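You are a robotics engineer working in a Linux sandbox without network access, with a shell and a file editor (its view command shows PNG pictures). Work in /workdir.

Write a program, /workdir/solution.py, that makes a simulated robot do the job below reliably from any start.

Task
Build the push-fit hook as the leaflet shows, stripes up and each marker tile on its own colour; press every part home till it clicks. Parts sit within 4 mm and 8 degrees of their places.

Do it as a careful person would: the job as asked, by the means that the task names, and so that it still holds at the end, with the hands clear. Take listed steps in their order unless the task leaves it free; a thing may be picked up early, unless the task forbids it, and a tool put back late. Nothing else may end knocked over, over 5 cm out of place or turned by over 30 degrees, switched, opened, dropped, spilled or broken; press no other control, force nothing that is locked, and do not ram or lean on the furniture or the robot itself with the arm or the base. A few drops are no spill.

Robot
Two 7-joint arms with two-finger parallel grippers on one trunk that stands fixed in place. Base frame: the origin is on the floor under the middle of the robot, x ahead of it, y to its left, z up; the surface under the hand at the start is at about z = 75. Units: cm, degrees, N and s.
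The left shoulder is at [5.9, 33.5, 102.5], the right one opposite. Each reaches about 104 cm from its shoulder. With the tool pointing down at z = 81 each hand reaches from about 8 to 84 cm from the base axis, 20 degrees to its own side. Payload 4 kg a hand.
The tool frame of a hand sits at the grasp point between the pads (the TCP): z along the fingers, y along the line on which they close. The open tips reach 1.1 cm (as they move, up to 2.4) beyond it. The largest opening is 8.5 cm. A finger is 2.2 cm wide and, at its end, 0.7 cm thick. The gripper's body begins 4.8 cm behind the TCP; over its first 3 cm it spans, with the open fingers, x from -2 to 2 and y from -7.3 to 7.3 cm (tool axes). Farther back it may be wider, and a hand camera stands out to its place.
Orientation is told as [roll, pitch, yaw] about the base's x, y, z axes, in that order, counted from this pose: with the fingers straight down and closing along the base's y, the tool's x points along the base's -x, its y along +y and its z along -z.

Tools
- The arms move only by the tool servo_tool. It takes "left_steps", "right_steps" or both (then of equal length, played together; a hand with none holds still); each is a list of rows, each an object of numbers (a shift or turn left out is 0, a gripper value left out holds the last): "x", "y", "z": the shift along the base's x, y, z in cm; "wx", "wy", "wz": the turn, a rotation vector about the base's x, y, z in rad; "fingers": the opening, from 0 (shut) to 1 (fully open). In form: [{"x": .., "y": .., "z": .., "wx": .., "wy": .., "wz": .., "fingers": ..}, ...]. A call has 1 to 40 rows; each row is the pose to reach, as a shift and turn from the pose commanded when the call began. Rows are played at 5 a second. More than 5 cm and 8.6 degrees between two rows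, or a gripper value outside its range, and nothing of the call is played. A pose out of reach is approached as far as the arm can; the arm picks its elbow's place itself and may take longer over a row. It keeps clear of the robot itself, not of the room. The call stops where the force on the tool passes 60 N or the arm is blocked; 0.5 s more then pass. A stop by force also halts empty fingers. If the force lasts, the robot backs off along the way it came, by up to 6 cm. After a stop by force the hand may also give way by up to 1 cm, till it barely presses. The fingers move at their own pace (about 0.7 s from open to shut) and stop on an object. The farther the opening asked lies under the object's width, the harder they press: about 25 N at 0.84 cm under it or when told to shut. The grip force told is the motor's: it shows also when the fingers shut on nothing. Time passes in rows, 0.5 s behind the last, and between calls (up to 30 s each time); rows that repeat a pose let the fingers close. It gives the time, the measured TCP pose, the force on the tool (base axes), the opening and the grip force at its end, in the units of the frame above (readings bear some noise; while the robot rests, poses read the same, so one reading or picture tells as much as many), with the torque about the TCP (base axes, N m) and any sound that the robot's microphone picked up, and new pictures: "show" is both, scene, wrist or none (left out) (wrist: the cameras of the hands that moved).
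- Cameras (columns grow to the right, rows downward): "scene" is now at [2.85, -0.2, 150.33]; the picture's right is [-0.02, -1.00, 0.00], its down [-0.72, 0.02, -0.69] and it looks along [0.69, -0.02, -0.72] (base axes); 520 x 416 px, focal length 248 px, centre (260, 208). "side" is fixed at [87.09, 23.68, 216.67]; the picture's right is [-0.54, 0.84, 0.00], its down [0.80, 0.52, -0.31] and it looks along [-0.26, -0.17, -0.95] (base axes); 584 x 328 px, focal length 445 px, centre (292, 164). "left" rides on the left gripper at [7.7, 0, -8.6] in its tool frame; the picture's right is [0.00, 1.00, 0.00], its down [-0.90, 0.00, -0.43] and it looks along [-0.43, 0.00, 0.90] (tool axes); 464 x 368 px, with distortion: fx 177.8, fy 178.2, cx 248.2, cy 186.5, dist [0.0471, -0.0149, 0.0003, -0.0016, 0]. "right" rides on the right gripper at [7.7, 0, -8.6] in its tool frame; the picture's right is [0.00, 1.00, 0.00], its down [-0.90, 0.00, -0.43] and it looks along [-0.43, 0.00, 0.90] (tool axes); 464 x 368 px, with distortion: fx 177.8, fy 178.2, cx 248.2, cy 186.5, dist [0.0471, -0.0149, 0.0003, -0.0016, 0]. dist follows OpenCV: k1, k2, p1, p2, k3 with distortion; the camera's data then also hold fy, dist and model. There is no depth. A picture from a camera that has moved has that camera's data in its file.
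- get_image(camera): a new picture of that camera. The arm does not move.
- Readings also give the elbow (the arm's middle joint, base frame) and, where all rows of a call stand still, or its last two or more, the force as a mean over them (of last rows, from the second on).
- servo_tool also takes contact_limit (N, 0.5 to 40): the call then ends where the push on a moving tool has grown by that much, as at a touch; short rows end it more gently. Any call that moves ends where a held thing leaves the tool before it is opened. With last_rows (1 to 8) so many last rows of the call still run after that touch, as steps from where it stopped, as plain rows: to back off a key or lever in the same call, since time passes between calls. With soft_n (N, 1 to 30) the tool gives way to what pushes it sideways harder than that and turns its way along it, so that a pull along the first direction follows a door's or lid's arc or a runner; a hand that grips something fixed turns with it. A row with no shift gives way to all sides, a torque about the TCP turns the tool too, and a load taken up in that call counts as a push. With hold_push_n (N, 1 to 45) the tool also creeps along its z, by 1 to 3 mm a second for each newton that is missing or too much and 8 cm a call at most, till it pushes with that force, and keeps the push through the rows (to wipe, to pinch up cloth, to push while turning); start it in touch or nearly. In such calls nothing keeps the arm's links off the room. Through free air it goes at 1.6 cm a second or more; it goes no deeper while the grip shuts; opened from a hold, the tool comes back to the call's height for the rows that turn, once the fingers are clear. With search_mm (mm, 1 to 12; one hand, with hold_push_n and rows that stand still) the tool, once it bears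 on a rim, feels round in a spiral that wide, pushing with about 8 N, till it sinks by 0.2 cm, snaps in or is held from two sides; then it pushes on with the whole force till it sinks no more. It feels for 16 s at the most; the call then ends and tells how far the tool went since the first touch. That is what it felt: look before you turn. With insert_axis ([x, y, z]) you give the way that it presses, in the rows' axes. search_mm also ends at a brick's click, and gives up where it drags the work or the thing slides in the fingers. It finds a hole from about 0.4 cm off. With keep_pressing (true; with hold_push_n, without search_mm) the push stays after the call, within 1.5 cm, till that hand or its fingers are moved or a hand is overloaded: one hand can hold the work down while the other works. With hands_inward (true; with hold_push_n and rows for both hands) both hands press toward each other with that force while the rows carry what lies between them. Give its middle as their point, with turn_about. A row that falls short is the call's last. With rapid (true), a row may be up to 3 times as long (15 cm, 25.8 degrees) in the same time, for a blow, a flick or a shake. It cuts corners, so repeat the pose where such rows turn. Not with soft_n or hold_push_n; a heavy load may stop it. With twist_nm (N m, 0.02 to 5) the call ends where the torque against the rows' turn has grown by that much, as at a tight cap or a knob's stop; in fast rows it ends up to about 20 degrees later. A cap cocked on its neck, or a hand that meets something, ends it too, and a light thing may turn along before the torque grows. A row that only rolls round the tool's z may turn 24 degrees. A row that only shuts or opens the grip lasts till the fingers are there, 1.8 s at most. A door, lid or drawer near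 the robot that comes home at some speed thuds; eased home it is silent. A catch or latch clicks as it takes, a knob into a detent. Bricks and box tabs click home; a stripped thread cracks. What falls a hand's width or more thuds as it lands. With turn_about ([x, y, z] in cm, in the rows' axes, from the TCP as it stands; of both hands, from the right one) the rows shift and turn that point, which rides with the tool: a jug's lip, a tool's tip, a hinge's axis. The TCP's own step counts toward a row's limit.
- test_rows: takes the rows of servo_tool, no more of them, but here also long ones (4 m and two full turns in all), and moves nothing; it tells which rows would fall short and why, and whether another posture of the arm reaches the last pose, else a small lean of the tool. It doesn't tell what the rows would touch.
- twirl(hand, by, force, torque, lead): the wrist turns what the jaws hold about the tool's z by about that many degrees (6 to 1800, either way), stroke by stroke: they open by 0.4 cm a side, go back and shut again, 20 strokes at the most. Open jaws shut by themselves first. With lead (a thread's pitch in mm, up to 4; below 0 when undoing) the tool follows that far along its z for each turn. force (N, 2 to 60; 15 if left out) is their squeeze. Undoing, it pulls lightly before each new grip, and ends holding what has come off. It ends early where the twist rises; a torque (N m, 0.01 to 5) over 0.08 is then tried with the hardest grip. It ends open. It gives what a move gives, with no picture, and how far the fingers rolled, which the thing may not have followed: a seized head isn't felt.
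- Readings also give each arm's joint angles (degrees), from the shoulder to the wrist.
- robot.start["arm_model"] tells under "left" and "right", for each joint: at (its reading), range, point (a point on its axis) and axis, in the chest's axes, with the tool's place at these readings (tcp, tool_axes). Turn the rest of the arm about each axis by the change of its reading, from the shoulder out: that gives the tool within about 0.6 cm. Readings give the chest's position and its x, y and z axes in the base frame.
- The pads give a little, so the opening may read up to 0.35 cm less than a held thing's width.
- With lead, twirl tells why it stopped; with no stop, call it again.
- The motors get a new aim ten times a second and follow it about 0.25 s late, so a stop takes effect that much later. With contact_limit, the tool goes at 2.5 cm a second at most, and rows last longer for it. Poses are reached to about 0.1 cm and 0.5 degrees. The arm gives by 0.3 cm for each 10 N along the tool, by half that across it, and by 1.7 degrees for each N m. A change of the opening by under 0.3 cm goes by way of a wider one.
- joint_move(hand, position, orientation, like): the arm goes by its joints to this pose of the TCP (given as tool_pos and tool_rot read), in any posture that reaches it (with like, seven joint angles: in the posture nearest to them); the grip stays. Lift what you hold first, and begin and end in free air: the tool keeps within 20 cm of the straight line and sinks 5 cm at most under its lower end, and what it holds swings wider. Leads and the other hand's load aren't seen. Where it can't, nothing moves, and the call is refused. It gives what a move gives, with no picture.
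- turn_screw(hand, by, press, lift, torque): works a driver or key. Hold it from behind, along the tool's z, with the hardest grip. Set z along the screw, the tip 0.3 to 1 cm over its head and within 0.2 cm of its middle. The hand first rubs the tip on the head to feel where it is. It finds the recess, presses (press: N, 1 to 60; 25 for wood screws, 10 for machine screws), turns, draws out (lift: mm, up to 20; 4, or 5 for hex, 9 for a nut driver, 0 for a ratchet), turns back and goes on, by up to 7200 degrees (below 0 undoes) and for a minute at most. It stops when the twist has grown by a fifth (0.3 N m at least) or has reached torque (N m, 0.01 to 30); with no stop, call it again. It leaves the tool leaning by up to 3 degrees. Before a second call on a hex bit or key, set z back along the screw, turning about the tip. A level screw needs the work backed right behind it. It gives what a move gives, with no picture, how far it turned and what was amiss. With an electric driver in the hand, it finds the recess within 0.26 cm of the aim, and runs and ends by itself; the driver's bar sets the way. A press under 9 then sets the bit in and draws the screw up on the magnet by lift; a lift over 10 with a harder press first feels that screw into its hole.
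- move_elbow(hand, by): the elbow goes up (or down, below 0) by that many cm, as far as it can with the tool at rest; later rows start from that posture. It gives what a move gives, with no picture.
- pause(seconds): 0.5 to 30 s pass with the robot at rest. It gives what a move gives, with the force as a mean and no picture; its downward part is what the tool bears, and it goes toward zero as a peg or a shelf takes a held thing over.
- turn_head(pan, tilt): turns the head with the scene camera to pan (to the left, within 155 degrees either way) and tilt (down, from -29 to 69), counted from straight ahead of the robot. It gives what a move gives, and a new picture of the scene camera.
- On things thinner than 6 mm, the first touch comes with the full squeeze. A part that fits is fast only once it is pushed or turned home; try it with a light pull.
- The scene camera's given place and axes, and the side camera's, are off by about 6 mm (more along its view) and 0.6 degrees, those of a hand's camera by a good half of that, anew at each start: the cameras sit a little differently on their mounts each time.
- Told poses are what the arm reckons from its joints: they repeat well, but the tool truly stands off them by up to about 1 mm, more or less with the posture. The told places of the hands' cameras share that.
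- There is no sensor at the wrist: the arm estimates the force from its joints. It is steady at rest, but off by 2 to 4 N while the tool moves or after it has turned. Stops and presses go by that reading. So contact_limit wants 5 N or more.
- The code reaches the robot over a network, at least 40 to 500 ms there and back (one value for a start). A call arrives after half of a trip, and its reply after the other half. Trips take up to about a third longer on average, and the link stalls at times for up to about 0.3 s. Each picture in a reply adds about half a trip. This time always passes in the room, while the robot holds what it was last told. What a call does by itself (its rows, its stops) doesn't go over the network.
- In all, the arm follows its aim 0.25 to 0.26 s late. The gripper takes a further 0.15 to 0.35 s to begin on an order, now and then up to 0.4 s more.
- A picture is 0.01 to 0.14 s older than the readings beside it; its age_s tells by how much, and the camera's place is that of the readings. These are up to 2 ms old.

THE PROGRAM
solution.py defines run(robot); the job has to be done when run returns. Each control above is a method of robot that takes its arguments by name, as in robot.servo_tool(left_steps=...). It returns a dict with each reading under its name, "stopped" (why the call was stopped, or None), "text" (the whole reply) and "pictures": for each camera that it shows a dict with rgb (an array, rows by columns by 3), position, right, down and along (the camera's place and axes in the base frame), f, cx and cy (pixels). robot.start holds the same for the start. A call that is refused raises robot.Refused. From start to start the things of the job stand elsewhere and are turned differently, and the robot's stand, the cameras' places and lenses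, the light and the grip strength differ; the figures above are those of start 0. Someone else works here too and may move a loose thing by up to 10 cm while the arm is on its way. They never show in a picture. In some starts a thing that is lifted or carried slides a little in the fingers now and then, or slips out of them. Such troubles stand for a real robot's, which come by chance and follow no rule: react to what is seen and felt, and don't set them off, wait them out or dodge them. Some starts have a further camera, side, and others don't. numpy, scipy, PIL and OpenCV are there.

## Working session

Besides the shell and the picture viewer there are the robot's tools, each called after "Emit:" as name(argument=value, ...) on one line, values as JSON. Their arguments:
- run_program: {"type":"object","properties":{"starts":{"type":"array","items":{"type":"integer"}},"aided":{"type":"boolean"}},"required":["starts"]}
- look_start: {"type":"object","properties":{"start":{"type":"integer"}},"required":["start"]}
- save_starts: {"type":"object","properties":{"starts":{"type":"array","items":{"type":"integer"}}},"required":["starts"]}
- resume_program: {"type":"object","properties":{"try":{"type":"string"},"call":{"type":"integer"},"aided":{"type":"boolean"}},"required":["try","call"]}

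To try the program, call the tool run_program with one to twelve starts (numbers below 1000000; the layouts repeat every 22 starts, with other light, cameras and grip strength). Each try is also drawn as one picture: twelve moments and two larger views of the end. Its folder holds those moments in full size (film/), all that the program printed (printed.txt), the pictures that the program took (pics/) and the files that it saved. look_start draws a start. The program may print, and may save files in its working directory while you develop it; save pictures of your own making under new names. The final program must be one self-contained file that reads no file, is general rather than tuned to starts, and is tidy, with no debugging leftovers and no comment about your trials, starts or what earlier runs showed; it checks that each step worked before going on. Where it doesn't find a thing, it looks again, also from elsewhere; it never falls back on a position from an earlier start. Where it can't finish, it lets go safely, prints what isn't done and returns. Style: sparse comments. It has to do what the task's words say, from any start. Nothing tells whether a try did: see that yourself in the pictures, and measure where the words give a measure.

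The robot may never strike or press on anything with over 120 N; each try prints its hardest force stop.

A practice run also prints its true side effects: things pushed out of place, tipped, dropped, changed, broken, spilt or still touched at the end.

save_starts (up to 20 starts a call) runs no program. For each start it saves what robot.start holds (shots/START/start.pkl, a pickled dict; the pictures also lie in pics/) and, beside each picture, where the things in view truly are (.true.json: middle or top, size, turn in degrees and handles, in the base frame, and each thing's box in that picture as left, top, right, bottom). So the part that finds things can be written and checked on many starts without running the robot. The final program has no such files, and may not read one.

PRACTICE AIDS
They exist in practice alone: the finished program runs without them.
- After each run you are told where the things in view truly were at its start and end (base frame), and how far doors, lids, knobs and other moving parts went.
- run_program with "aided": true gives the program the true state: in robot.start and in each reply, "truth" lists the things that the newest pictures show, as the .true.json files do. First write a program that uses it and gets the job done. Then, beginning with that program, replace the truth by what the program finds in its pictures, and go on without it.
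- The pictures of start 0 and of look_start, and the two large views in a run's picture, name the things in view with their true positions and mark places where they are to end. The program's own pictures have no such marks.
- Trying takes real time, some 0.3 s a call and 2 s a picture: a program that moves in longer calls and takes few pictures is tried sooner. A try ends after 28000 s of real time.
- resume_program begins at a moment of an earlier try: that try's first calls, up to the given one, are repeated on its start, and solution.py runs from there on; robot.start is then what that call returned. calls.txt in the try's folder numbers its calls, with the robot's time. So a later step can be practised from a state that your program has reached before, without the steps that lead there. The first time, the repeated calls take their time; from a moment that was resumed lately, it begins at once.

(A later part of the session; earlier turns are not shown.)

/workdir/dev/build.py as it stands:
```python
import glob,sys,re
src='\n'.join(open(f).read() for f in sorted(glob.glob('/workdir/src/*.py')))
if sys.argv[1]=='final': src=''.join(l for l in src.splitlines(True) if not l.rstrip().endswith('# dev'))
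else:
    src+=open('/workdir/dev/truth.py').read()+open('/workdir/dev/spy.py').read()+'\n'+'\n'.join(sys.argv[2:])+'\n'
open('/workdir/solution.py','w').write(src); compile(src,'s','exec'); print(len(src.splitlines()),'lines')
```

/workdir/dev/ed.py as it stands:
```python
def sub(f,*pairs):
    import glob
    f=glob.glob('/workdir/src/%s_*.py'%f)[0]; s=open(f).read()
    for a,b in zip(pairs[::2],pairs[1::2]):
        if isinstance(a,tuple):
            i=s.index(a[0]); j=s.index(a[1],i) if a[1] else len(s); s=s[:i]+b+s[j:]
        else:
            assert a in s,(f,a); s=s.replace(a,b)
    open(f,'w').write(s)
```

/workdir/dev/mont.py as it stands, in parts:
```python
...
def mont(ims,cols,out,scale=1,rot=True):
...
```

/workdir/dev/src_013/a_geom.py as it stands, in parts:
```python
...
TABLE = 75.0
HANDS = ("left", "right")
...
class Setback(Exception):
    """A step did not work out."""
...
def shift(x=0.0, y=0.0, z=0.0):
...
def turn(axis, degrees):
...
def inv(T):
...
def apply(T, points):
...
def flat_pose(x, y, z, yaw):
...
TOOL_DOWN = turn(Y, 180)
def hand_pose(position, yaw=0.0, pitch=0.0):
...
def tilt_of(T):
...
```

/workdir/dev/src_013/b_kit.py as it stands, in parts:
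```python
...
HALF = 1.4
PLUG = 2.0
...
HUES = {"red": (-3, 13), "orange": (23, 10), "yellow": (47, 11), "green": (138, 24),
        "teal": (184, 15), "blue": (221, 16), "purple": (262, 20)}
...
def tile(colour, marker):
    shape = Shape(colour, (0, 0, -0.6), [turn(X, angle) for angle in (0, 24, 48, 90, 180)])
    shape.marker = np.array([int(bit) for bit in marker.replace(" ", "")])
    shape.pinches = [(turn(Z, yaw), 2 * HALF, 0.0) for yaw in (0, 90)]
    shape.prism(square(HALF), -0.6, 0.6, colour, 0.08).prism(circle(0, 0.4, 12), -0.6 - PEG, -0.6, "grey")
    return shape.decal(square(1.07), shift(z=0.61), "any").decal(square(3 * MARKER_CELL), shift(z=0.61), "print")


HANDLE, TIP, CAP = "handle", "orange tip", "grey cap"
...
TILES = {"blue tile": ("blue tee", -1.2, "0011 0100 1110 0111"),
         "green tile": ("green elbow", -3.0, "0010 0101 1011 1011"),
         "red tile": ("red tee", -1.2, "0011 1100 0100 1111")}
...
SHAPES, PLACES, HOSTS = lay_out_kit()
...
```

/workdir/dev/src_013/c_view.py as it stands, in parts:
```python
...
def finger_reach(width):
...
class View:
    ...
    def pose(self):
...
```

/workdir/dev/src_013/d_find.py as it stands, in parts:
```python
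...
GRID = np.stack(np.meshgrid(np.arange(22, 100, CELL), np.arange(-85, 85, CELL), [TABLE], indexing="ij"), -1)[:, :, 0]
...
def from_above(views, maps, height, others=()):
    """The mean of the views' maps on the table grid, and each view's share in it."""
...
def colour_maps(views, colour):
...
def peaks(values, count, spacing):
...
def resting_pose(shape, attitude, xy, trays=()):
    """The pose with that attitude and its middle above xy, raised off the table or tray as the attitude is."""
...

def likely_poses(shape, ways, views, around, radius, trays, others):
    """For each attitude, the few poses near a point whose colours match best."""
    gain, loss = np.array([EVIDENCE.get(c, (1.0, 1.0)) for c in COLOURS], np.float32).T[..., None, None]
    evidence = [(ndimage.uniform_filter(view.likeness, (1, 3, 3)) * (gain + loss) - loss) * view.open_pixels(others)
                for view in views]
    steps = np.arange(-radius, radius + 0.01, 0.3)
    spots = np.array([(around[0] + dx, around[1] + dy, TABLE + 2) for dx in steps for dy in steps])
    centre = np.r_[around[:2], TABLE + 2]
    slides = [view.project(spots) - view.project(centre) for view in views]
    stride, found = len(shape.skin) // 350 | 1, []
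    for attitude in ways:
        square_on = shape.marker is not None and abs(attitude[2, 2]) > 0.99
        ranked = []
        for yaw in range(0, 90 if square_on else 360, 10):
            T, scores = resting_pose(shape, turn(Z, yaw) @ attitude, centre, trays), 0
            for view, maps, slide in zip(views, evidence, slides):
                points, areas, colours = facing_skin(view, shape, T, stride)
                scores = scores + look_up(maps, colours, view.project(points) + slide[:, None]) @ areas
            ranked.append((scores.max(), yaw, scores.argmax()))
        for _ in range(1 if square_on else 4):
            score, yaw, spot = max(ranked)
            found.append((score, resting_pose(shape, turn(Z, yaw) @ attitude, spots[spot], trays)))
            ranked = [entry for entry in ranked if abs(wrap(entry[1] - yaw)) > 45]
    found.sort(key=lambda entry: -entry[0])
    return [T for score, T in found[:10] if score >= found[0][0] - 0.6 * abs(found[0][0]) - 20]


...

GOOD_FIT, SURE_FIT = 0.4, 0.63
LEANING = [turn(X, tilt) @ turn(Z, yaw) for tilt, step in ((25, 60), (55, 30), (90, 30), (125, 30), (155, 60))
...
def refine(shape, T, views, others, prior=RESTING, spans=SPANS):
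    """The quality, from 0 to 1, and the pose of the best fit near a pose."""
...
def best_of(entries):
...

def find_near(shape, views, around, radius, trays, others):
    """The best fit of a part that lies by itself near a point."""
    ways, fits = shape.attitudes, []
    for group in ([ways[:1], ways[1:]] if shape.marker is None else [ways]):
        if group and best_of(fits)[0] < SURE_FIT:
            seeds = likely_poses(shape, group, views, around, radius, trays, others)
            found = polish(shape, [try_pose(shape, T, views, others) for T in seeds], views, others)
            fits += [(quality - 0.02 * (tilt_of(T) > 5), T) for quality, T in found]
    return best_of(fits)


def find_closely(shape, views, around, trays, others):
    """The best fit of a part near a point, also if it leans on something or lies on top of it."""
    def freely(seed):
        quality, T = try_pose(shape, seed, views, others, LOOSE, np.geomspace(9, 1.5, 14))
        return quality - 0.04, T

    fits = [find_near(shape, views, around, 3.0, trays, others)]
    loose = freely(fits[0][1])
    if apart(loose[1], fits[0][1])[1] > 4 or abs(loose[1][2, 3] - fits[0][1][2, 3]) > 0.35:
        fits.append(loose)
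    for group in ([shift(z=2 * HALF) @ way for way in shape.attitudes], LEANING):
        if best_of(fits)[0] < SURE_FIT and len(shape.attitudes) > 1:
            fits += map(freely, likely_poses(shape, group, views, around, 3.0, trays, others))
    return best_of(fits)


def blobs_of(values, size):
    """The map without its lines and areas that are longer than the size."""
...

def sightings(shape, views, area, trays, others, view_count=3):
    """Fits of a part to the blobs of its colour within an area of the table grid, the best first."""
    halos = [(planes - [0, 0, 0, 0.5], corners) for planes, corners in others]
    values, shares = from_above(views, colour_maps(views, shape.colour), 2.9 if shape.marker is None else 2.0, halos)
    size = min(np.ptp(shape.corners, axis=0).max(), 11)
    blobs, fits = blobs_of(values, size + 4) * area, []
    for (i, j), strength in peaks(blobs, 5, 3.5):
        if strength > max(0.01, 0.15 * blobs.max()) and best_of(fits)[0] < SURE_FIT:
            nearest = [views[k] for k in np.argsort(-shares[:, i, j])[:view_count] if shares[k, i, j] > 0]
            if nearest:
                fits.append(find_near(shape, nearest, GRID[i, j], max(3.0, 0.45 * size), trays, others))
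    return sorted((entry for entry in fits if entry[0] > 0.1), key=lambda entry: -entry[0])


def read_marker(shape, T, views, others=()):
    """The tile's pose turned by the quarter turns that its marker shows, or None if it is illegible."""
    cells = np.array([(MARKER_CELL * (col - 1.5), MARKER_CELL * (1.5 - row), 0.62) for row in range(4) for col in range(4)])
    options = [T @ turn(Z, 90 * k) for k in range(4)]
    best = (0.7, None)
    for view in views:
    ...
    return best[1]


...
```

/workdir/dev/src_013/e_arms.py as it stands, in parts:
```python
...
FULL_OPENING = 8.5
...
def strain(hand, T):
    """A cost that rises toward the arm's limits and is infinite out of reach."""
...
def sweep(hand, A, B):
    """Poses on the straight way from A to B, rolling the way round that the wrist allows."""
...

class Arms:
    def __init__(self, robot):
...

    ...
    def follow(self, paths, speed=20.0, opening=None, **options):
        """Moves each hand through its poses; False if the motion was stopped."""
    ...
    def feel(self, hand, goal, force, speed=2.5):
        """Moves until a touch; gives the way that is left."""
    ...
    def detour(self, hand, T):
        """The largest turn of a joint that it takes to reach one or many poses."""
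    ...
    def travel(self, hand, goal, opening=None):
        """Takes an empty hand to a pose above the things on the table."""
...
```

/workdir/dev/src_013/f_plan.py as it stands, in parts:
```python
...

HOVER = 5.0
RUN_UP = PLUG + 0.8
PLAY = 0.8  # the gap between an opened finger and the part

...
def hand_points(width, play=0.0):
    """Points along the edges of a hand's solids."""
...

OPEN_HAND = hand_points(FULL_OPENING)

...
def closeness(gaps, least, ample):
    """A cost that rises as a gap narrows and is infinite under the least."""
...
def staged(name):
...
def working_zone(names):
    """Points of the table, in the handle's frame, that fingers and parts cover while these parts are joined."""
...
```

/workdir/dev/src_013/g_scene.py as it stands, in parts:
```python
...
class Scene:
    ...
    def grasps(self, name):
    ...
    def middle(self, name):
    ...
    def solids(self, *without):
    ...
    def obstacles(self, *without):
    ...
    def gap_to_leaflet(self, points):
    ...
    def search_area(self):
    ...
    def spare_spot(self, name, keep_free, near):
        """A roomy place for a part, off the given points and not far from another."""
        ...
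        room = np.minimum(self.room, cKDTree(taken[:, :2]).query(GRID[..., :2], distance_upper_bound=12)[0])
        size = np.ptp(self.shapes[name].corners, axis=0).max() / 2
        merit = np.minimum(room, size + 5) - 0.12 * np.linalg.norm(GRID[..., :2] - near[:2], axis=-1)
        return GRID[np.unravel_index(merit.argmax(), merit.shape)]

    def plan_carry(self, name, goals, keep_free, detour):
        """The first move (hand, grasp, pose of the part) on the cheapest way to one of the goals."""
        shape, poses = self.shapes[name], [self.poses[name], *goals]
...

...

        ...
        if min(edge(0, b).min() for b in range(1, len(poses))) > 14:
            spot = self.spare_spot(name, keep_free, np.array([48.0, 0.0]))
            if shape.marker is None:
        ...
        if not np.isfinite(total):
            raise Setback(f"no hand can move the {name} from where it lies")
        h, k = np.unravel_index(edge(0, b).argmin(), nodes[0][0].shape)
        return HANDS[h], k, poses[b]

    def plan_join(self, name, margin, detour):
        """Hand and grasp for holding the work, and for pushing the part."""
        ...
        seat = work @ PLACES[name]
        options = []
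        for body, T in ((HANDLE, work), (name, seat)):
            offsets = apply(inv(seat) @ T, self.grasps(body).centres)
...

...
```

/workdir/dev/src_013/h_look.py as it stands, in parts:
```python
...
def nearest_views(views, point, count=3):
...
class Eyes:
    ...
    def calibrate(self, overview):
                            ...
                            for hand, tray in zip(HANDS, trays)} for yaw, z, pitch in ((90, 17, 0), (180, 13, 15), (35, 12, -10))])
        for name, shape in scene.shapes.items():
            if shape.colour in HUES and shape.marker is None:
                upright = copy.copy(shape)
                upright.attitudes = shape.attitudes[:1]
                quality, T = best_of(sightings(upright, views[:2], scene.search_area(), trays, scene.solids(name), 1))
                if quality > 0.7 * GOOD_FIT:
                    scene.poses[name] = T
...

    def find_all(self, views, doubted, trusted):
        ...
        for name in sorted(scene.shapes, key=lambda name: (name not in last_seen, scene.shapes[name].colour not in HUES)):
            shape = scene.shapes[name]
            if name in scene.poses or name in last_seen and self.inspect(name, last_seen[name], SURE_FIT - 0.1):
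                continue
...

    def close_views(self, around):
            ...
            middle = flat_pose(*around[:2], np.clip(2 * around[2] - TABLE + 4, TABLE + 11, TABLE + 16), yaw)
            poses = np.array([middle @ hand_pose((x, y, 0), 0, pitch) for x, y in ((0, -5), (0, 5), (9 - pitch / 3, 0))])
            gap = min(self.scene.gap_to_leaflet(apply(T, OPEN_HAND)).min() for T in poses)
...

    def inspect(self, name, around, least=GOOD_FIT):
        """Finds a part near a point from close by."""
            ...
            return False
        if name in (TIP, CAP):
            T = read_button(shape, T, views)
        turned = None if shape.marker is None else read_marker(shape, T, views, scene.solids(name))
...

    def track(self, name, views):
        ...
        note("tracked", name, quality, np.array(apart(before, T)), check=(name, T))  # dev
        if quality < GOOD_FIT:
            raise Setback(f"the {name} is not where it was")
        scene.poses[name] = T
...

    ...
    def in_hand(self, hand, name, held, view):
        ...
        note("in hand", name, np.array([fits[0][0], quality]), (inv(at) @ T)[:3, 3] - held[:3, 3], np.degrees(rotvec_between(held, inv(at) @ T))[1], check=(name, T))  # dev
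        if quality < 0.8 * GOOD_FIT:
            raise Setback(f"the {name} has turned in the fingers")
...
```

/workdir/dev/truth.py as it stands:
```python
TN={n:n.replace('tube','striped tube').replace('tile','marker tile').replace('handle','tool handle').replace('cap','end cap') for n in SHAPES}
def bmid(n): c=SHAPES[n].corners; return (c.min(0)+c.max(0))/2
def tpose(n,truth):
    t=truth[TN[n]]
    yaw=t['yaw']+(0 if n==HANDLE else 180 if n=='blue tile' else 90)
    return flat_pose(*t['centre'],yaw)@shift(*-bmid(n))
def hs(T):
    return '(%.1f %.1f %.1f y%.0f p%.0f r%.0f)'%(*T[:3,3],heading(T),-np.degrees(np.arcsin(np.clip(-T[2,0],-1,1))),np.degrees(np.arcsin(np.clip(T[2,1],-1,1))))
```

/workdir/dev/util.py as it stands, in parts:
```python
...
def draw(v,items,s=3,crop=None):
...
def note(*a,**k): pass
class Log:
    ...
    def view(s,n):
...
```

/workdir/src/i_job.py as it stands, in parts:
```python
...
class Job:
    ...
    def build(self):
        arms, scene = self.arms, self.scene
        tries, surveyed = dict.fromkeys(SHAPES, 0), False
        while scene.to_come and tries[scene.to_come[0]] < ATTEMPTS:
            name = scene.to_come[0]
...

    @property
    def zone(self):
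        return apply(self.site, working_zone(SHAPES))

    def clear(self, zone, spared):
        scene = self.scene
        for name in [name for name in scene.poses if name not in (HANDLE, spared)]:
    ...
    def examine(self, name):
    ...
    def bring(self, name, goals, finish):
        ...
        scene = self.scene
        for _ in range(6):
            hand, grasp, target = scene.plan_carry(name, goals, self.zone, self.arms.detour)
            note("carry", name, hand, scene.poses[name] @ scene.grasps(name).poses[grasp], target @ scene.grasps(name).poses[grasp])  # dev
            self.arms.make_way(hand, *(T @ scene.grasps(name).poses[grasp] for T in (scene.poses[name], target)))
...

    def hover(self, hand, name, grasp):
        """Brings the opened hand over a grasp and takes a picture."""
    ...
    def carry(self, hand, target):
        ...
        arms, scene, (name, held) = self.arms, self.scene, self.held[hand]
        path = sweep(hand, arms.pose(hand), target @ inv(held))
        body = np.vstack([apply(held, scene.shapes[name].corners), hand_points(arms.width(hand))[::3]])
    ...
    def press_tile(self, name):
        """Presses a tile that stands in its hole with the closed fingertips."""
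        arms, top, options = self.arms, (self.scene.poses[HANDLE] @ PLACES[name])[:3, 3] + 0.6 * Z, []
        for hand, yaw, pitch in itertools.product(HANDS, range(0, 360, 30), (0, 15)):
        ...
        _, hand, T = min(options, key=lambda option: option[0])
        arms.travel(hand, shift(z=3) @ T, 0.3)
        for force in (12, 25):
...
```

```bash
cd /workdir && cat dev/crop.py dev/mont.py | head -30; cat > tmp/v1.py <<'EOF'
import sys; sys.path.insert(0,'/workdir/dev')
from util import *
I=[]
def best(l,a,b,name,k=2):
    vs=[l.view(n) for n in l.pics if a<=n<=b]; c=np.array(vs[-1].truth[TN[name]]['centre'])
    return [draw(v,[],3,(c,150)) for v in nearest_views(vs,c,k)]
I+=best(Log('014_start40'),398,425,'purple tube')+best(Log('014_start42'),460,487,'purple tube')
l=Log('014_start38')
for n in (276,340,389,384):
    f=[f for f in l.fits if f[0]==n][-1]; name,T=f[2]; I.append(draw(l.view(n),[(SHAPES[name],T,[])],2,(apply(T,SHAPES[name].middle),150)))
mont(I,4,'/workdir/tmp/a.png',1,False)
EOF
OMP_NUM_THREADS=1 python tmp/v1.py; sed -n '/TEST DROP teal/,/carry teal/p' runs/014_start39/out.txt | cut -c1-150; grep -h -A12 "TEST DROP .* tile" runs/014*/out.txt | grep -E "inspected .* tile 0.[4-9]" | awk '{print $NF}' | tr '\n' ' '
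```

```text
from util import *
# crop.py run:call:name[:scale]
I=[];L={}
for a in sys.argv[1:]:
    r,n,name,*k=a.split(':'); l=L.get(r) or Log(r); L[r]=l; name=name.replace('_',' ')
    v=l.view(int(n)); I.append(draw(v,[],int(k[0]) if k else 4,(np.array(v.truth[TN[name]]['centre'],float),160)))
mont(I,min(5,len(I)),'/workdir/tmp/a.png',1,False)
import sys,pickle,glob,numpy as np,cv2
def mont(ims,cols,out,scale=1,rot=True):
    ims=[np.ascontiguousarray(i[::-1,::-1]) if rot else i for i in ims]
    ims=[cv2.resize(i,None,fx=scale,fy=scale,interpolation=cv2.INTER_CUBIC) for i in ims]
    h=max(i.shape[0] for i in ims); w=max(i.shape[1] for i in ims)
    rows=-(-len(ims)//cols)
    W=np.zeros((rows*h,cols*w,3),np.uint8)
    for k,i in enumerate(ims):
        W[k//cols*h:k//cols*h+i.shape[0],k%cols*w:k%cols*w+i.shape[1]]=i
    cv2.imwrite(out,W[...,::-1])
def load(pat): return [pickle.load(open(f,'rb')) for f in sorted(glob.glob(pat))]
def Kof(p): return np.array([[p['f'],0,p['cx']],[0,p.get('fy',p['f']),p['cy']],[0,0,1]])
def proj(p,P):
    P=np.array(P,float)
    Q=(P.reshape(-1,3)-p['position'])@np.c_[p['right'],p['down'],p['along']]
    return cv2.projectPoints(Q,np.zeros(3),np.zeros(3),Kof(p),p.get('dist',np.zeros(5)))[0].reshape(P.shape[:-1]+(2,)).astype(np.float32)
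def rect(p,c,a,b,w,h,s,grid=1):
    u,v=np.meshgrid(np.arange(-w,w,1/s),np.arange(-h,h,1/s))
    P=np.array(c)+u[...,None]*np.array(a)+v[...,None]*np.array(b)
    m=proj(p,P); I=cv2.remap(p['rgb'],m[...,0],m[...,1],cv2.INTER_CUBIC)
    if grid:
        g=(abs(u/grid-np.round(u/grid))*grid<0.5/s)|(abs(v/grid-np.round(v/grid))*grid<0.5/s)
        I[g]=I[g]*0.6+np.array([0,255,255])*0.4
[440 868s] TEST DROP teal tube 6 16
[440 872s] SETBACK teal tube the left fingers are 0.0 cm apart instead of 2.8
[467 919s] inspected teal tube 0.15 (49.4 -9.2 79.3 y2 p-16 r-10) ERR [ -5.23 -10.24   0.56] y5.1 t161/90
[467 919s] sighting teal tube 0.20 (55.8 4.2 76.4 y84 p0 r90) ERR [-2.21  2.56 -2.8 ] y86.7 t90/90
[474 939s] inspected teal tube 0.22 (56.1 6.0 77.4 y174 p23 r7) ERR [-1.87  4.89 -2.47] y176.9 t156/90
[474 939s] sighting teal tube 0.18 (58.0 -3.1 76.4 y0 p-0 r-0) ERR [ 3.48 -4.27 -2.8 ] y3.5 t180/90
[480 954s] inspected teal tube 0.17 (59.6 -2.5 77.5 y-0 p-53 r11) ERR [ 4.37 -4.01 -0.33] y2.8 t125/90
[480 954s] ===== teal tube
[480 954s] SETBACK teal tube the teal tube was not found
[509 1000s] sighting teal tube 0.23 (56.2 6.0 76.4 y-131 p-0 r0) ERR [-1.31  3.48 -2.8 ] y-128.1 t180/90
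[517 1016s] inspected teal tube 0.23 (56.7 3.7 76.1 y-180 p-1 r64) ERR [-1.34  2.53 -3.06] y-176.7 t116/90
[517 1016s] ===== teal tube
[517 1016s] SETBACK teal tube the teal tube was not found
[546 1072s] sighting teal tube 0.24 (57.9 -2.9 76.4 y173 p-0 r90) ERR [ 3.35 -4.12 -2.8 ] y175.9 t90/90
[554 1090s] inspected teal tube 0.14 (59.2 -1.1 76.4 y67 p0 r-90) ERR [ 2.99 -4.08 -2.8 ] y70.0 t90/90
[554 1090s] sighting teal tube 0.20 (56.5 5.5 76.4 y-151 p0 r0) ERR [-1.39  3.49 -2.8 ] y-148.0 t180/90
[562 1109s] inspected teal tube 0.25 (55.7 6.7 76.2 y179 p4 r1) ERR [-2.32  5.56 -3.18] y-177.8 t175/90
[562 1109s] ===== teal tube
[562 1109s] SETBACK teal tube the teal tube was not found
[591 1164s] sighting teal tube 0.21 (56.8 1.1 76.4 y-120 p0 r-0) ERR [-0.41 -1.65 -2.8 ] y-116.9 t180/90
[599 1181s] inspected teal tube 0.71 (58.1 1.0 79.3 y-3 p0 r0) ERR [ 0.05 -0.14  0.06] y0.3 t0/90
[599 1181s] ===== teal tube
[599 1181s] carry teal tube right (56.6 1.0 80.6 y177 p0 r-0) (48.9 -24.6 77.7 y179 p-0 r-0)
t0/0 t0/0 t0/0 t0/0 t180/180 t180/180 t180/180 t180/180 t180/180 t180/180 t90/90 t0/0 t0/0 t0/0 t0/0 t180/180 t180/180 t48/48 
```

View /workdir/tmp/a.png

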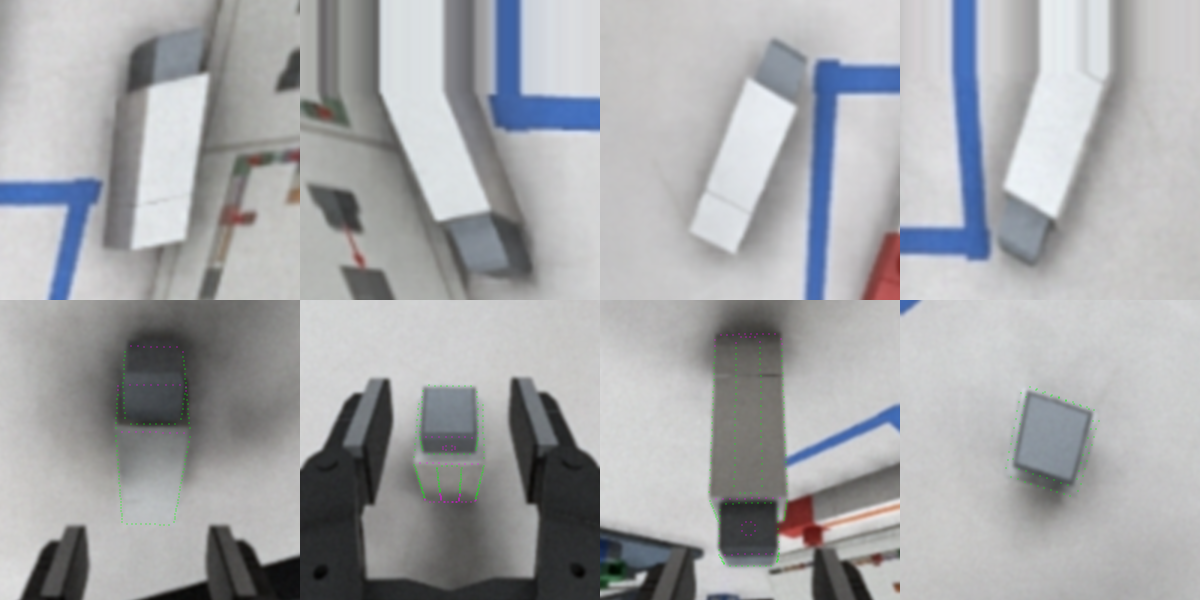

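```bash
cd /workdir
grep -B6 -A3 "degrees short" runs/014_start36/out.txt | cut -c1-260; echo; for f in runs/01[034]*/out.txt; do grep -E "\] tracked [a-z ]* 0\.([0-3]|4[0-4])" $f | cut -c1-110; done; grep -c REFUSED runs/01[034]*/out.txt | grep -v ":0"
```

```text
[590 1136s] tracked yellow tube 0.66 [0.02 0.2 ] ERR [ 0.06 -0.01 -0.  ] y-90.4 t180/90
[595 1150s] in hand yellow tube [0.71 0.74] [ 0.15  0.04 -0.06] -0.13 ERR [0.05 0.14 0.08] y90.2 t90/179
[597 1155s] set down 0.18
[608 1174s] inspected yellow tube 0.58 (52.0 2.4 78.9 y0 p89 r-0) ERR [ 0.02  0.04 -0.15] y0.1 t90/180
[608 1174s] carry yellow tube right (50.7 2.3 78.7 y0 p-45 r-0) (50.8 -12.0 77.8 y-86 p45 r-0)
[612 1189s] tracked yellow tube 0.52 [0.15 0.31] ERR [ 0.17  0.06 -0.15] y-0.2 t90/180
[616 1202s] SETBACK yellow tube the right hand stopped 5.0 cm and 84 degrees short of its goal
[658 1281s] inspected yellow tube 0.81 (50.4 2.4 76.4 y-165 p0 r-0) ERR [ 0.03  0.08 -0.  ] y0.2 t0/90
[658 1281s] ===== yellow tube
[658 1281s] carry yellow tube right (51.8 2.8 77.7 y-165 p-0 r-0) (50.7 -10.5 77.7 y-87 p-0 r-0)

[173 319s] tracked red tee 0.01 [0.14 1.91] ERR [ 4.05  3.06 -0.  ] y-15.1 t0/90
[233 537s] tracked teal tube 0.04 [0.14 0.18] ERR [-0.77 -7.91 -0.  ] y-19.6 t0/90
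[434 796s] tracked handle 0.41 [0.52 0.14] ERR [-0.28 -0.32  0.  ] y0.0 t0/0
[65 132s] tracked red tile 0.02 [ 0.16 10.77] ERR [ 1.63 -8.    0.2 ] y0.7 t0/48
[104 198s] tracked orange tube 0.08 [0.56 4.89] ERR [ 1.37  6.38 -0.  ] y-5.9 t0/90
[454 996s] tracked grey cap 0.43 [0.04 1.57] ERR [-0.14 -0.15  0.  ] y1.7 t0/90
[240 581s] tracked purple tube 0.27 [0.09 1.55] ERR [-0.66 -0.78 -5.27] y90.1 t90/175
[97 168s] tracked orange tube 0.00 [0.34 0.02] ERR [ 2.74  2.07 -0.  ] y5.2 t0/90
[276 522s] tracked purple tube 0.39 [0.14 1.14] ERR [ 0.02  0.28 -0.03] y-91.3 t177/90
[340 647s] tracked purple tube 0.40 [0.02 1.25] ERR [0.08 0.08 0.03] y89.4 t90/180
[389 743s] tracked purple tube 0.25 [0.05 1.3 ] ERR [0.14 0.07 0.03] y-89.6 t90/180
[438 845s] tracked purple tube 0.26 [0.09 1.8 ] ERR [0.16 0.05 0.03] y-89.3 t90/180
[177 329s] tracked orange tube 0.11 [0.39 0.06] ERR [ 3.99  4.38 -0.  ] y-6.1 t0/90
[154 281s] tracked orange tube 0.01 [0.55 0.26] ERR [0.27 2.6  0.  ] y4.7 t0/90
runs/013_start32/out.txt:1
runs/014_start36/out.txt:1
```

```bash
cd /workdir && cat dev/raw.py; python dev/raw.py 014_start36 609 622 right | cut -c1-330; grep -E "^616 " runs/014_start36/raw.txt | sed 's/.*head pan/head pan/' | cut -c1-300; grep -B2 -A3 REFUSED runs/014_start36/out.txt | cut -c1-200; grep -B8 -A6 "tracked purple tube 0.27" runs/014_start35/out.txt | grep -v "\* servo" | cut -c1-130
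```

```text
import sys,re
run=sys.argv[1]; a,b=int(sys.argv[2]),int(sys.argv[3]); hands=sys.argv[4:] or ['left','right']
for l in open('/workdir/runs/%s/raw.txt'%run):
    n=int(l.split()[0])
    if a<=n<=b:
        cmd,rep=l.split('=>'); keep=[x.strip() for x in rep.split('|') if any(x.strip().startswith(h+k) for h in hands for k in('_tool','_wrist','_gripper_w','_joint')) or 'heard' in x or 'stopped' in x]
        print(re.sub(r"[' ]",'',cmd)[:170],'=>',re.sub(r'_tool|_wrist|_gripper|ight|eft|,| angles','',' '.join(keep))[:420])
609servo_tool{right_steps:(3,{x:0.0,y:0.0,z:6.01,wx:0.0,wy:0.0,wz:0.0})} => r_pos: [60.97 2.51 92.05] r_rot: [0.0 0.0 -0.2] r_force: [-1.1 1.6 3.5] r_torque: [-0.27 -0.28 -0.13] r_width: 8.51 r_joint: [22.8 57.8 -33.0 42.0 27.6 85.4 135.5]
610joint_move{hand:right,position:[50.7,2.3,92.0],orientation:[-0.6,-45.5,0.5],like:[30.1,38.3,-41.2,108.8,89.1,61.2,55.9]} => r_pos: [50.61 2.32 92.02] r_rot: [-0.5 -45.5 0.4] r_force: [2.1 1.5 2.9] r_torque: [-0.13 0.31 -0.43] r_width: 8.51 r_joint: [31.6 38.4 -38.4 108.0 88.9 59.4 55.9]
611servo_tool{right_steps:(4,{x:0.05,y:0.03,z:-8.31,wx:-0.0,wy:0.0,wz:0.0,fingers:np.float64(0.52)})} => r_pos: [50.68 2.35 83.64] r_rot: [-0.5 -45.4 0.3] r_force: [-0.1 1.4 3.3] r_torque: [-0.15 0.21 -0.37] r_width: 4.41 r_joint: [34.3 48.5 -34.6 110.7 100.5 60.2 42.2]
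612get_image{camera:right} => 
613servo_tool{right_steps:(3,{x:0.13,y:0.02,z:-4.93,wx:-0.0,wy:-0.0,wz:-0.0}),contact_limit:8} => r_pos: [50.8 2.4 78.72] r_rot: [-1.2 -45.4 0.7] r_force: [0.6 -0.1 -0.4] r_torque: [-0.06 -0.05 0.02] r_width: 4.41 r_joint: [36.2 54.9 -31.8 110.4 106.2 61.0 35.9]
614servo_tool{right_steps:(2,{fingers:0.0})} => r_pos: [50.81 2.41 78.76] r_rot: [-1.1 -45.4 0.7] r_force: [0.6 0.0 -0.5] r_torque: [-0.09 -0.14 -0.02] r_width: 2.81 r_joint: [36.1 54.8 -31.8 110.4 106.3 61.0 35.9]
615servo_tool{right_steps:(6,{x:0.0,y:0.0,z:6.71,wx:0.0,wy:0.0,wz:0.0})} => r_pos: [50.84 2.41 85.49] r_rot: [-1.1 -45.4 0.7] r_force: [0.4 1.3 1.5] r_torque: [-0.05 0.16 -0.16] r_width: 2.81 r_joint: [33.9 46.4 -35.3 109.8 97.6 60.0 45.8]
616servo_tool{right_steps:(37,{x:-0.09,y:-14.36,z:-1.13,wx:1.18,wy:1.24,wz:-1.17})} => r_pos: [50.76 -7.21 85.93] r_rot: [-31.6 16.6 -179.3] r_force: [-1.4 1.7 4.1] r_torque: [-0.49 -0.35 -0.27] r_width: 2.81 r_joint: [-15.2 40.4 -42.7 115.7 174.4 -8.5 176.5]
617servo_tool{right_steps:(5,{x:1.62,y:9.08,z:2.07,wx:0.0,wy:0.0,wz:0.0})} => r_pos: [52.31 1.92 88.08] r_rot: [-31.6 16.6 -179.3] r_force: [-1.3 3.8 4.7] r_torque: [-0.87 -0.17 -0.42] r_width: 2.81 r_joint: [2.9 38.5 -33.7 106.2 171.5 -12.2 167.9]
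618servo_tool{right_steps:(19,{x:0.0,y:0.0,z:-8.78,wx:0.0,wy:0.0,wz:0.0}),contact_limit:7} => r_pos: [52.28 1.97 79.25] r_rot: [-31.6 16.6 -179.3] r_force: [-1.6 -2.0 -0.4] r_torque: [0.09 -0.19 0.05] r_width: 2.81 r_joint: [4.0 49.7 -32.5 108.8 173.8 0.2 171.0]
619servo_tool{right_steps:(2,{fingers:0.52})} => r_pos: [52.28 1.97 79.26] r_rot: [-31.6 17.1 -179.3] r_force: [-1.8 -2.2 0.0] r_torque: [0.15 -0.2 -0.05] r_width: 4.45 r_joint: [4.1 49.7 -32.4 109.2 173.8 1.0 171.1]
620servo_tool{right_steps:(4,{x:0.0,y:0.0,z:5.0,wx:0.0,wy:0.0,wz:0.0})} => r_pos: [52.33 1.88 84.23] r_rot: [-31.6 17.1 -179.3] r_force: [-0.2 -2.8 1.4] r_torque: [0.21 0.05 0.14] r_width: 4.45 r_joint: [3.5 43.1 -33.2 108.2 172.3 -5.9 169.6]
621servo_tool{right_steps:(3,{x:0.0,y:0.0,z:7.77,wx:0.0,wy:0.0,wz:0.0})} => r_pos: [52.32 1.88 91.98] r_rot: [-31.2 16.9 -179.4] r_force: [-0.2 -2.7 2.7] r_torque: [0.12 -0.01 0.07] r_width: 4.45 r_joint: [3.2 33.7 -33.1 104.1 170.3 -18.2 166.7]
622joint_move{hand:right,position:[44.0,-46.0,92.0],orientation:[0.0,-0.0,-140.0],like:[-55.0,28.5,-52.0,106.0,26.2,58.3,32.1]} => r_pos: [43.96 -46.01 92.02] r_rot: [0.0 0.0 -140.1] r_force: [3.3 -4.7 -7.7] r_torque: [0.7 0.76 0.3] r_width: 4.45 r_joint: [-53.9 29.7 -50.3 104.7 26.6 58.2 32.7]
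head pan, tilt: [2.2, 50.4]
[495 946s] ===== black elbow
[495 946s] carry black elbow right (67.3 -40.4 78.1 y91 p0 r-0) (48.3 -16.2 77.7 y94 p0 r0)
[497 948s] REFUSED joint_move it found no way there; nothing moved
[502 962s] tracked black elbow 0.77 [0.07 0.79] ERR [ 0.01  0.1  -0.  ] y-0.2 t0/90
[507 972s] in hand black elbow [0.8  0.83] [ 0.11 -0.05  0.08] 0.03 ERR [-0.    0.06 -0.03] y0.0 t0/90
[509 978s] set down 0.11
[206 497s] set down 0.28
[214 508s] inspected purple tube 0.67 (49.0 10.6 76.4 y-135 p0 r0) ERR [-0.06 -0.04  0.  ] y-89.9 t180/90
[214 508s] carry purple tube left (48.1 9.7 77.8 y45 p45 r-0) (46.0 7.5 81.2 y45 p-45 r-0)
[219 525s] tracked purple tube 0.81 [0.07 0.04] ERR [-0.12 -0.    0.  ] y-89.9 t180/90
[224 536s] in hand purple tube [0.41 0.54] [-0.73  0.1   0.94] 5.31 ERR [-0.02  0.15 -0.19] y90.1 t95/175
[226 542s] set down 0.10
[236 558s] inspected purple tube 0.53 (46.9 8.3 82.5 y-133 p90 r0) ERR [-0.74 -0.82 -5.27] y91.7 t90/175
[236 558s] carry purple tube left (47.8 9.3 81.2 y-133 p-45 r0) (66.0 -8.2 77.8 y91 p45 r-0)
[240 581s] tracked purple tube 0.27 [0.09 1.55] ERR [-0.66 -0.78 -5.27] y90.1 t90/175
[240 581s] SETBACK purple tube the purple tube is not where it was
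[276 650s] inspected purple tube 0.57 (46.9 8.3 82.3 y135 p90 r-0) ERR [-0.72 -0.83 -5.42] y0.2 t90/175
[276 650s] ===== purple tube
[276 650s] carry purple tube right (48.1 7.1 80.7 y-45 p60 r0) (66.1 -8.6 78.1 y-89 p-30 r0)
[281 675s] tracked purple tube 0.67 [0.13 0.16] ERR [-0.6  -0.88 -5.42] y0.0 t90/175
[286 687s] in hand purple tube [0.51 0.54] [ 0.06 -0.05 -0.04] 0.54 ERR [-0.   -0.05  0.01] y0.3 t1/90
```

```bash
cd /workdir && cat > tmp/v2.py <<'EOF'
import sys; sys.path.insert(0,'/workdir/dev')
from util import *
I=[]
for r,n in (('014_start38',336),('014_start38',384),('014_start35',236)):
    l=Log(r); f=[f for f in l.fits if f[0]==n and f[1]=='inspected'][-1]; name,T=f[2]; V=[l.view(k) for k in sorted(k for k in l.pics if k<=n)[-3:]]
    print(np.array([refine(SHAPES[name],T@turn(X,a),V,[])[0] for a in (0,90,180,270)]),[ (v.pose[:3,3]-T[:3,3]).round(0) for v in V])
    I+=[draw(v,[],2,(apply(T,SHAPES[name].middle),70)) for v in V]
mont(I,9,'/workdir/tmp/a.png',1,False)
EOF
OMP_NUM_THREADS=1 python tmp/v2.py
```

```text
[0.53 0.41 0.41 0.53] [array([-5.,  8., 15.]), array([ 5.,  8., 15.]), array([-0., -1., 15.])]
[0.55 0.54 0.38 0.47] [array([10.,  1., 15.]), array([ 5., -8., 15.]), array([-1.,  1., 15.])]
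[0.55 0.46 0.38 0.55] [array([-5., -8., 14.]), array([-9.,  0., 14.]), array([ 1.,  1., 15.])]
```

View /workdir/tmp/a.png

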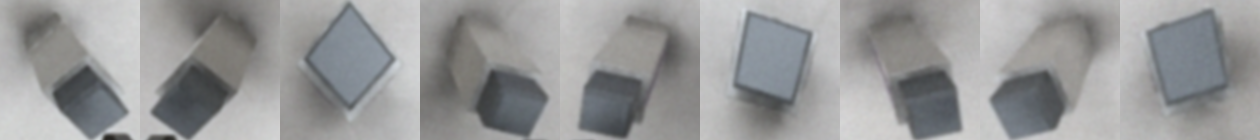

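```bash
cd /workdir && cat > tmp/e9.py <<'EOF'
import sys; sys.path.insert(0,'dev')
from ed import sub
sub('b',
'[(turn(Z, yaw), 2 * HALF, 0.0) for yaw in (0, 90)]','[(flat_pose(0, 0, z, yaw), 2 * HALF, cost) for yaw in (0, 90) for z, cost in ((0, 0.0), (-0.8, 2.0))]',
'''    @property
    def balance_point''','''    @property
    def size(self):
        return np.ptp(self.corners, axis=0).max()

    @property
    def balance_point''')
sub('d',
'def likely_poses(shape, ways, views, around, radius, trays, others):','def likely_poses(shape, ways, views, around, trays, others):',
'    steps = np.arange(-radius','    radius = np.clip(0.45 * shape.size, 3, 5)\n    steps = np.arange(-radius',
'def find_near(shape, views, around, radius, trays','def find_near(shape, views, around, trays',
'views, around, radius, trays','views, around, trays',
'around, 3.0, trays','around, trays',
('def sightings','def read_marker'),
'''def sightings(shape, cue, views, area, trays, others, view_count=3):
    """Fits of a part to the blobs of a colour within an area of the table grid, the best first."""
    halos = [(planes - [0, 0, 0, 0.5], corners) for planes, corners in others]
    values, shares = from_above(views, colour_maps(views, cue), 2.9 if shape.marker is None else 2.0, halos)
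    blobs, fits = blobs_of(values, min(shape.size, 11 if cue == shape.colour else PLUG) + 4) * area, []
    for (i, j), strength in peaks(blobs, 5, 3.5):
        nearest = [views[k] for k in np.argsort(-shares[:, i, j])[:view_count] if shares[k, i, j] > 0]
        if nearest and strength > max(0.01, 0.15 * blobs.max()) and best_of(fits)[0] < SURE_FIT:
            quality, T = find_near(shape, nearest, GRID[i, j], trays, others)
            fits.append((quality, T if quality > FAIR_FIT else resting_pose(shape, np.eye(4), GRID[i, j])))
    return sorted(fits, key=lambda entry: -entry[0])


''',
'GOOD_FIT, SURE_FIT = 0.4, 0.63','FAIR_FIT, GOOD_FIT, SURE_FIT = 0.3, 0.4, 0.63')
sub('g','size = np.ptp(self.shapes[name].corners, axis=0).max() / 2\n        merit = np.minimum(room, size + 5)','merit = np.minimum(room, self.shapes[name].size / 2 + 5)',
'''            raise Setback(f"no hand can move the {name} from where it lies")
''','''            return None
''',
'''to one of the goals."""''','''to one of the goals, if any."""''',
'''    def plan_join(''','''    def plan_drag(self, name):
        """A point on top of a part, and the shift that takes it farthest from its neighbours."""
        shape, T = self.shapes[name], self.poses[name]
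        skin, points = apply(T, shape.skin[:, :3]), apply(T, shape.points)
        top = skin[skin[:, 2] > skin[:, 2].max() - 0.2].mean(0)
        neighbours = cKDTree(self.obstacles(name))

        def room_on(way):
            return sum(min(neighbours.query(moved)[0].min(), self.gap_to_leaflet(moved).min() - 1, 5)
                       for moved in (points + share * way for share in (0.2, 0.5, 1))) - 0.2 * np.linalg.norm(top + way - MIDFIELD)

        return top, max((apply(turn(Z, yaw), 4 * X) for yaw in range(0, 360, 15)), key=room_on)

    def plan_touch(self, point, detour):
        """Hand and pose for pressing on a point with the closed fingertips."""
        options = []
        for hand, yaw, pitch in itertools.product(HANDS, range(0, 360, 30), (0, 15, 30)):
            T = hand_pose(point, yaw, pitch) @ shift(z=-finger_reach(0))
            gap = self.gap_to_leaflet(apply(T, CLOSED_HAND)).min()
            options.append((strain(hand, T) + 3 * closeness(gap, 0.3, 3) + pitch / 5 + detour(hand, T) / 200, hand, T))
        cost, hand, T = min(options, key=lambda option: option[0])
        if not np.isfinite(cost):
            raise Setback("the part is out of reach")
        return hand, T

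    def plan_join(''',
'np.array([48.0, 0.0])','MIDFIELD')
sub('f','OPEN_HAND = hand_points(FULL_OPENING)','OPEN_HAND, CLOSED_HAND = hand_points(FULL_OPENING), hand_points(0)',
'HOVER = 5.0\n','HOVER = 5.0\nMIDFIELD = np.array([48.0, 0.0, TABLE])  # where both hands reach well\n')
sub('e','class Arms:','''def sweep_by_vertical(hand, A, B):
    """Like sweep, but a leaning hand comes upright half way, so that its wrist does not stretch out."""
    if max(tilt_of(T @ TOOL_DOWN) for T in (A, B)) < 20:
        return sweep(hand, A, B)
    options = np.array([hand_pose((A + B)[:3, 3] / 2, yaw) for yaw in range(0, 360, 15)])
    costs = strain(hand, options) + [len(sweep(hand, A, T)) ** 2 + len(sweep(hand, T, B)) ** 2 for T in options]
    return sweep(hand, A, options[costs.argmin()]) + sweep(hand, options[costs.argmin()], B)[1:]


class Arms:''')
sub('h',
'''quality, T = best_of(sightings(upright, views[:2], scene.search_area(), trays, scene.solids(name), 1))
                if quality > 0.7 * GOOD_FIT:''','''quality, T = best_of(sightings(upright, shape.colour, views[:2], area, trays, scene.solids(name), 1))
                if quality > FAIR_FIT:''',
'''        for name, shape in scene.shapes.items():
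            if shape.colour in HUES''','''        area = scene.search_area()
        for name, shape in scene.shapes.items():
            if shape.colour in HUES''',
('''            shape = scene.shapes[name]
            if name in scene.poses or''','''        options = []
        for hand, yaw, pitch'''),
'''            if name not in scene.poses and not (name in last_seen and self.inspect(name, last_seen[name], SURE_FIT - 0.1)):
                self.seek(name, views, trusted)

    def seek(self, name, views, trusted):
        """Seeks a part by its colour, or else by its grey plug: a tube may lie on its stripe."""
        scene, shape = self.scene, self.scene.shapes[name]
        for cue in dict.fromkeys([shape.colour, "grey"]):
            for quality, T in sightings(shape, cue, views, scene.search_area(), scene.trays, scene.solids())[:3]:
                note("sighting", name, cue, quality, T, check=(name, T))  # dev
                if quality > trusted:
                    scene.poses[name] = T
                if quality > trusted or self.inspect(name, apply(T, shape.middle)):
                    return

    def close_views(self, around, stations=((0, -5), (0, 5), (9, 0))):
        """Close looks at a point, or none if it is out of reach."""
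''',
'hand_pose((x, y, 0), 0, pitch) for x, y in ((0, -5), (0, 5), (9 - pitch / 3, 0))]','hand_pose((x - x * pitch / 27, y, 0), 0, pitch) for x, y in stations]',
'''        if name in (TIP, CAP):
''','''        if name not in TILES and abs(T[2, 0]) > 0.9:  # it stands on end, and its other sides have not shown yet
            views += self.close_views(apply(T, shape.middle), ((8, -11), (8, 11)))
            note("rolls", np.array([refine(shape, T @ turn(X, roll), views, scene.solids(name))[0] for roll in (0, 90, 180, 270)]))  # dev
            _, T = best_of([refine(shape, T @ turn(X, roll), views, scene.solids(name)) for roll in (0, 90, 180, 270)])
        if name in (TIP, CAP):
''',
'''        if quality < GOOD_FIT:
            raise Setback(f"the {name} is not where''','''        if quality < FAIR_FIT:
            raise Setback(f"the {name} is not where''',
'quality < 0.8 * GOOD_FIT','quality < FAIR_FIT')
sub('i',
'''        for _ in range(6):
            hand, grasp, target = scene.plan_carry(name, goals, self.zone, self.arms.detour)
''','''        for _ in range(8):
            plan = scene.plan_carry(name, goals, self.zone, self.arms.detour)
            if plan is None:
                self.drag_clear(name)
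                continue
            hand, grasp, target = plan
''',
'''    def hover(''','''    def drag_clear(self, name):
        """Slides a part that cannot be gripped toward free room, with the fingertips on its top."""
        arms, (top, way) = self.arms, self.scene.plan_drag(name)
        hand, T = self.scene.plan_touch(top, arms.detour)
        note("drag", name, hand, T, way)  # dev
        arms.travel(hand, shift(z=HOVER) @ T, 0.3)
        if arms.feel(hand, shift(z=-0.7) @ T, 6) > 0.2:
            arms.follow({hand: [shift(*way) @ arms.pose(hand)]}, 2.5)
        arms.follow({hand: [shift(z=HOVER) @ arms.pose(hand)]}, 10)
        self.examine(name)

    def hover(''',
'path = sweep(hand, arms.pose(hand), target @ inv(held))','path = sweep_by_vertical(hand, arms.pose(hand), target @ inv(held))',
('        arms, top, options = self.arms, (self','        arms.travel(hand, shift(z=3)'),
'''        arms, scene = self.arms, self.scene
        hand, T = scene.plan_touch(apply(scene.poses[HANDLE] @ PLACES[name], 0.6 * Z), arms.detour)
''')
EOF
python tmp/e9.py; python dev/build.py dev ATTEMPTS=5; python dev/undef.py
cat > tmp/v3.py <<'EOF'
import sys; sys.path.insert(0,'/workdir/dev')
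from util import *
for r,n,name in (('014_start40',397,'purple tube'),('014_start42',402,'purple tube'),('014_start42',487,'purple tube'),('014_start39',509,'teal tube'),('014_start39',546,'teal tube')):
    l=Log(r); ks=[k for k in sorted(l.pics) if n-45<k<=n and l.view(k).hand[2,3]>100][-16:]; V=[l.view(k) for k in ks]; S=l.scene(ks[-1]); S.poses.pop(name,None)
    c=np.array(V[-1].truth[TN[name]]['centre'])
    for cue in (SHAPES[name].colour,'grey'):
        t=time.time(); f=sightings(SHAPES[name],cue,V,S.search_area(),S.trays,S.solids())
        print(r,len(V),cue,[(round(float(q),2),round(float(np.linalg.norm((apply(T,SHAPES[name].middle)-c)[:2])),1)) for q,T in f],'%.0fs'%(time.time()-t))
    if f[0][0]>.3:
        S.poses[name]=f[0][1]; p=S.plan_carry(name,[S.poses[HANDLE]@staged(name)],apply(l.site,working_zone(SHAPES)),lambda h,T:0*T[...,0,0]); print(' plan',p and (p[0],hs(S.poses[name]@S.grasps(name).poses[p[1]]),hs(p[2])), S.plan_drag(name))
for r,name in (('014_start36','green tile'),('014_start41','red tile')):
    l=Log(r); S=l.scene(max(l.pics)); zone=apply(l.site,working_zone(SHAPES)); spot=S.spare_spot(name,zone,S.middle(name))
    goals=[resting_pose(SHAPES[name],turn(Z,y),spot) for y in range(0,360,30)]
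    for i in range(4):
        p=S.plan_carry(name,goals,zone,lambda h,T:0*T[...,0,0])
        if not p: print('none'); break
        G=S.grasps(name); print(p[0],hs(S.poses[name]@G.poses[p[1]]),hs(p[2]@G.poses[p[1]]),round(tilt_of(p[2])),G.centres[p[1]]); S.poses[name]=p[2]
        if any(p[2] is g for g in goals): break
EOF
OMP_NUM_THREADS=1 python tmp/v3.py
```

```text
1938 lines
unused globals {'run'}
unused methods {'__getattr__', '__init__'}
unknown attrs set()
014_start40 16 purple [] 1s
014_start40 16 grey [(0.54, 0.1), (0.22, 25.5), (0.04, 38.8), (0.02, 33.7), (0.0, 26.7)] 10s
 plan None (array([73.03, -4.12, 77.78]), array([-4.,  0.,  0.]))
014_start42 8 purple [] 0s
014_start42 8 grey [(0.73, 0.2)] 2s
 plan ('left', '(52.9 -2.4 77.8 y65 p45 r-0)', '(49.0 4.0 82.5 y135 p90 r0)') (array([51.87, -4.63, 77.78]), array([-2.83,  2.83,  0.  ]))
014_start42 16 purple [] 1s
014_start42 16 grey [(0.74, 0.2)] 3s
 plan ('left', '(52.9 -2.4 77.8 y65 p45 r0)', '(49.0 4.0 82.5 y-135 p90 r0)') (array([51.89, -4.61, 77.78]), array([-2.83,  2.83,  0.  ]))
014_start39 16 teal [(0.2, 2.3)] 2s
014_start39 16 grey [(0.25, 3.2), (0.21, 36.2), (0.13, 50.2), (0.0, 23.8), (0.0, 30.0)] 6s
014_start39 16 teal [(0.24, 3.0), (0.21, 2.3)] 4s
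014_start39 16 grey [(0.2, 36.2), (0.2, 3.2), (0.0, 23.8), (0.0, 29.9)] 5s
right (59.7 -1.0 77.8 y146 p45 r0) (51.6 -0.1 77.8 y135 p-45 r-0) 90 [ 0.   0.  -0.8]
right (49.1 2.4 77.8 y135 p45 r-0) (56.0 -0.4 78.2 y90 p-45 r0) 0 [0. 0. 0.]
right (55.4 -9.6 77.8 y-70 p45 r0) (40.4 0.1 77.8 y-45 p-45 r-0) 90 [ 0.   0.  -0.8]
right (42.9 -2.4 77.8 y-45 p45 r0) (64.3 -0.8 78.2 y-30 p-45 r-0) 0 [0. 0. 0.]
```

```bash
cd /workdir && cat > tmp/e10.py <<'EOF'
import sys; sys.path.insert(0,'dev')
from ed import sub
sub('g','''        top = skin[skin[:, 2] > skin[:, 2].max() - 0.2].mean(0)
''','''        top = skin[skin[:, 2] > skin[:, 2].max() - 0.2]
        top = top[cKDTree(top).query(top.mean(0))[1]]
''')
EOF
python tmp/e10.py; python dev/build.py dev ATTEMPTS=6 DROP=0.4; rm -rf dev/src_015; cp -r src dev/src_015
```

```text
1940 lines
```

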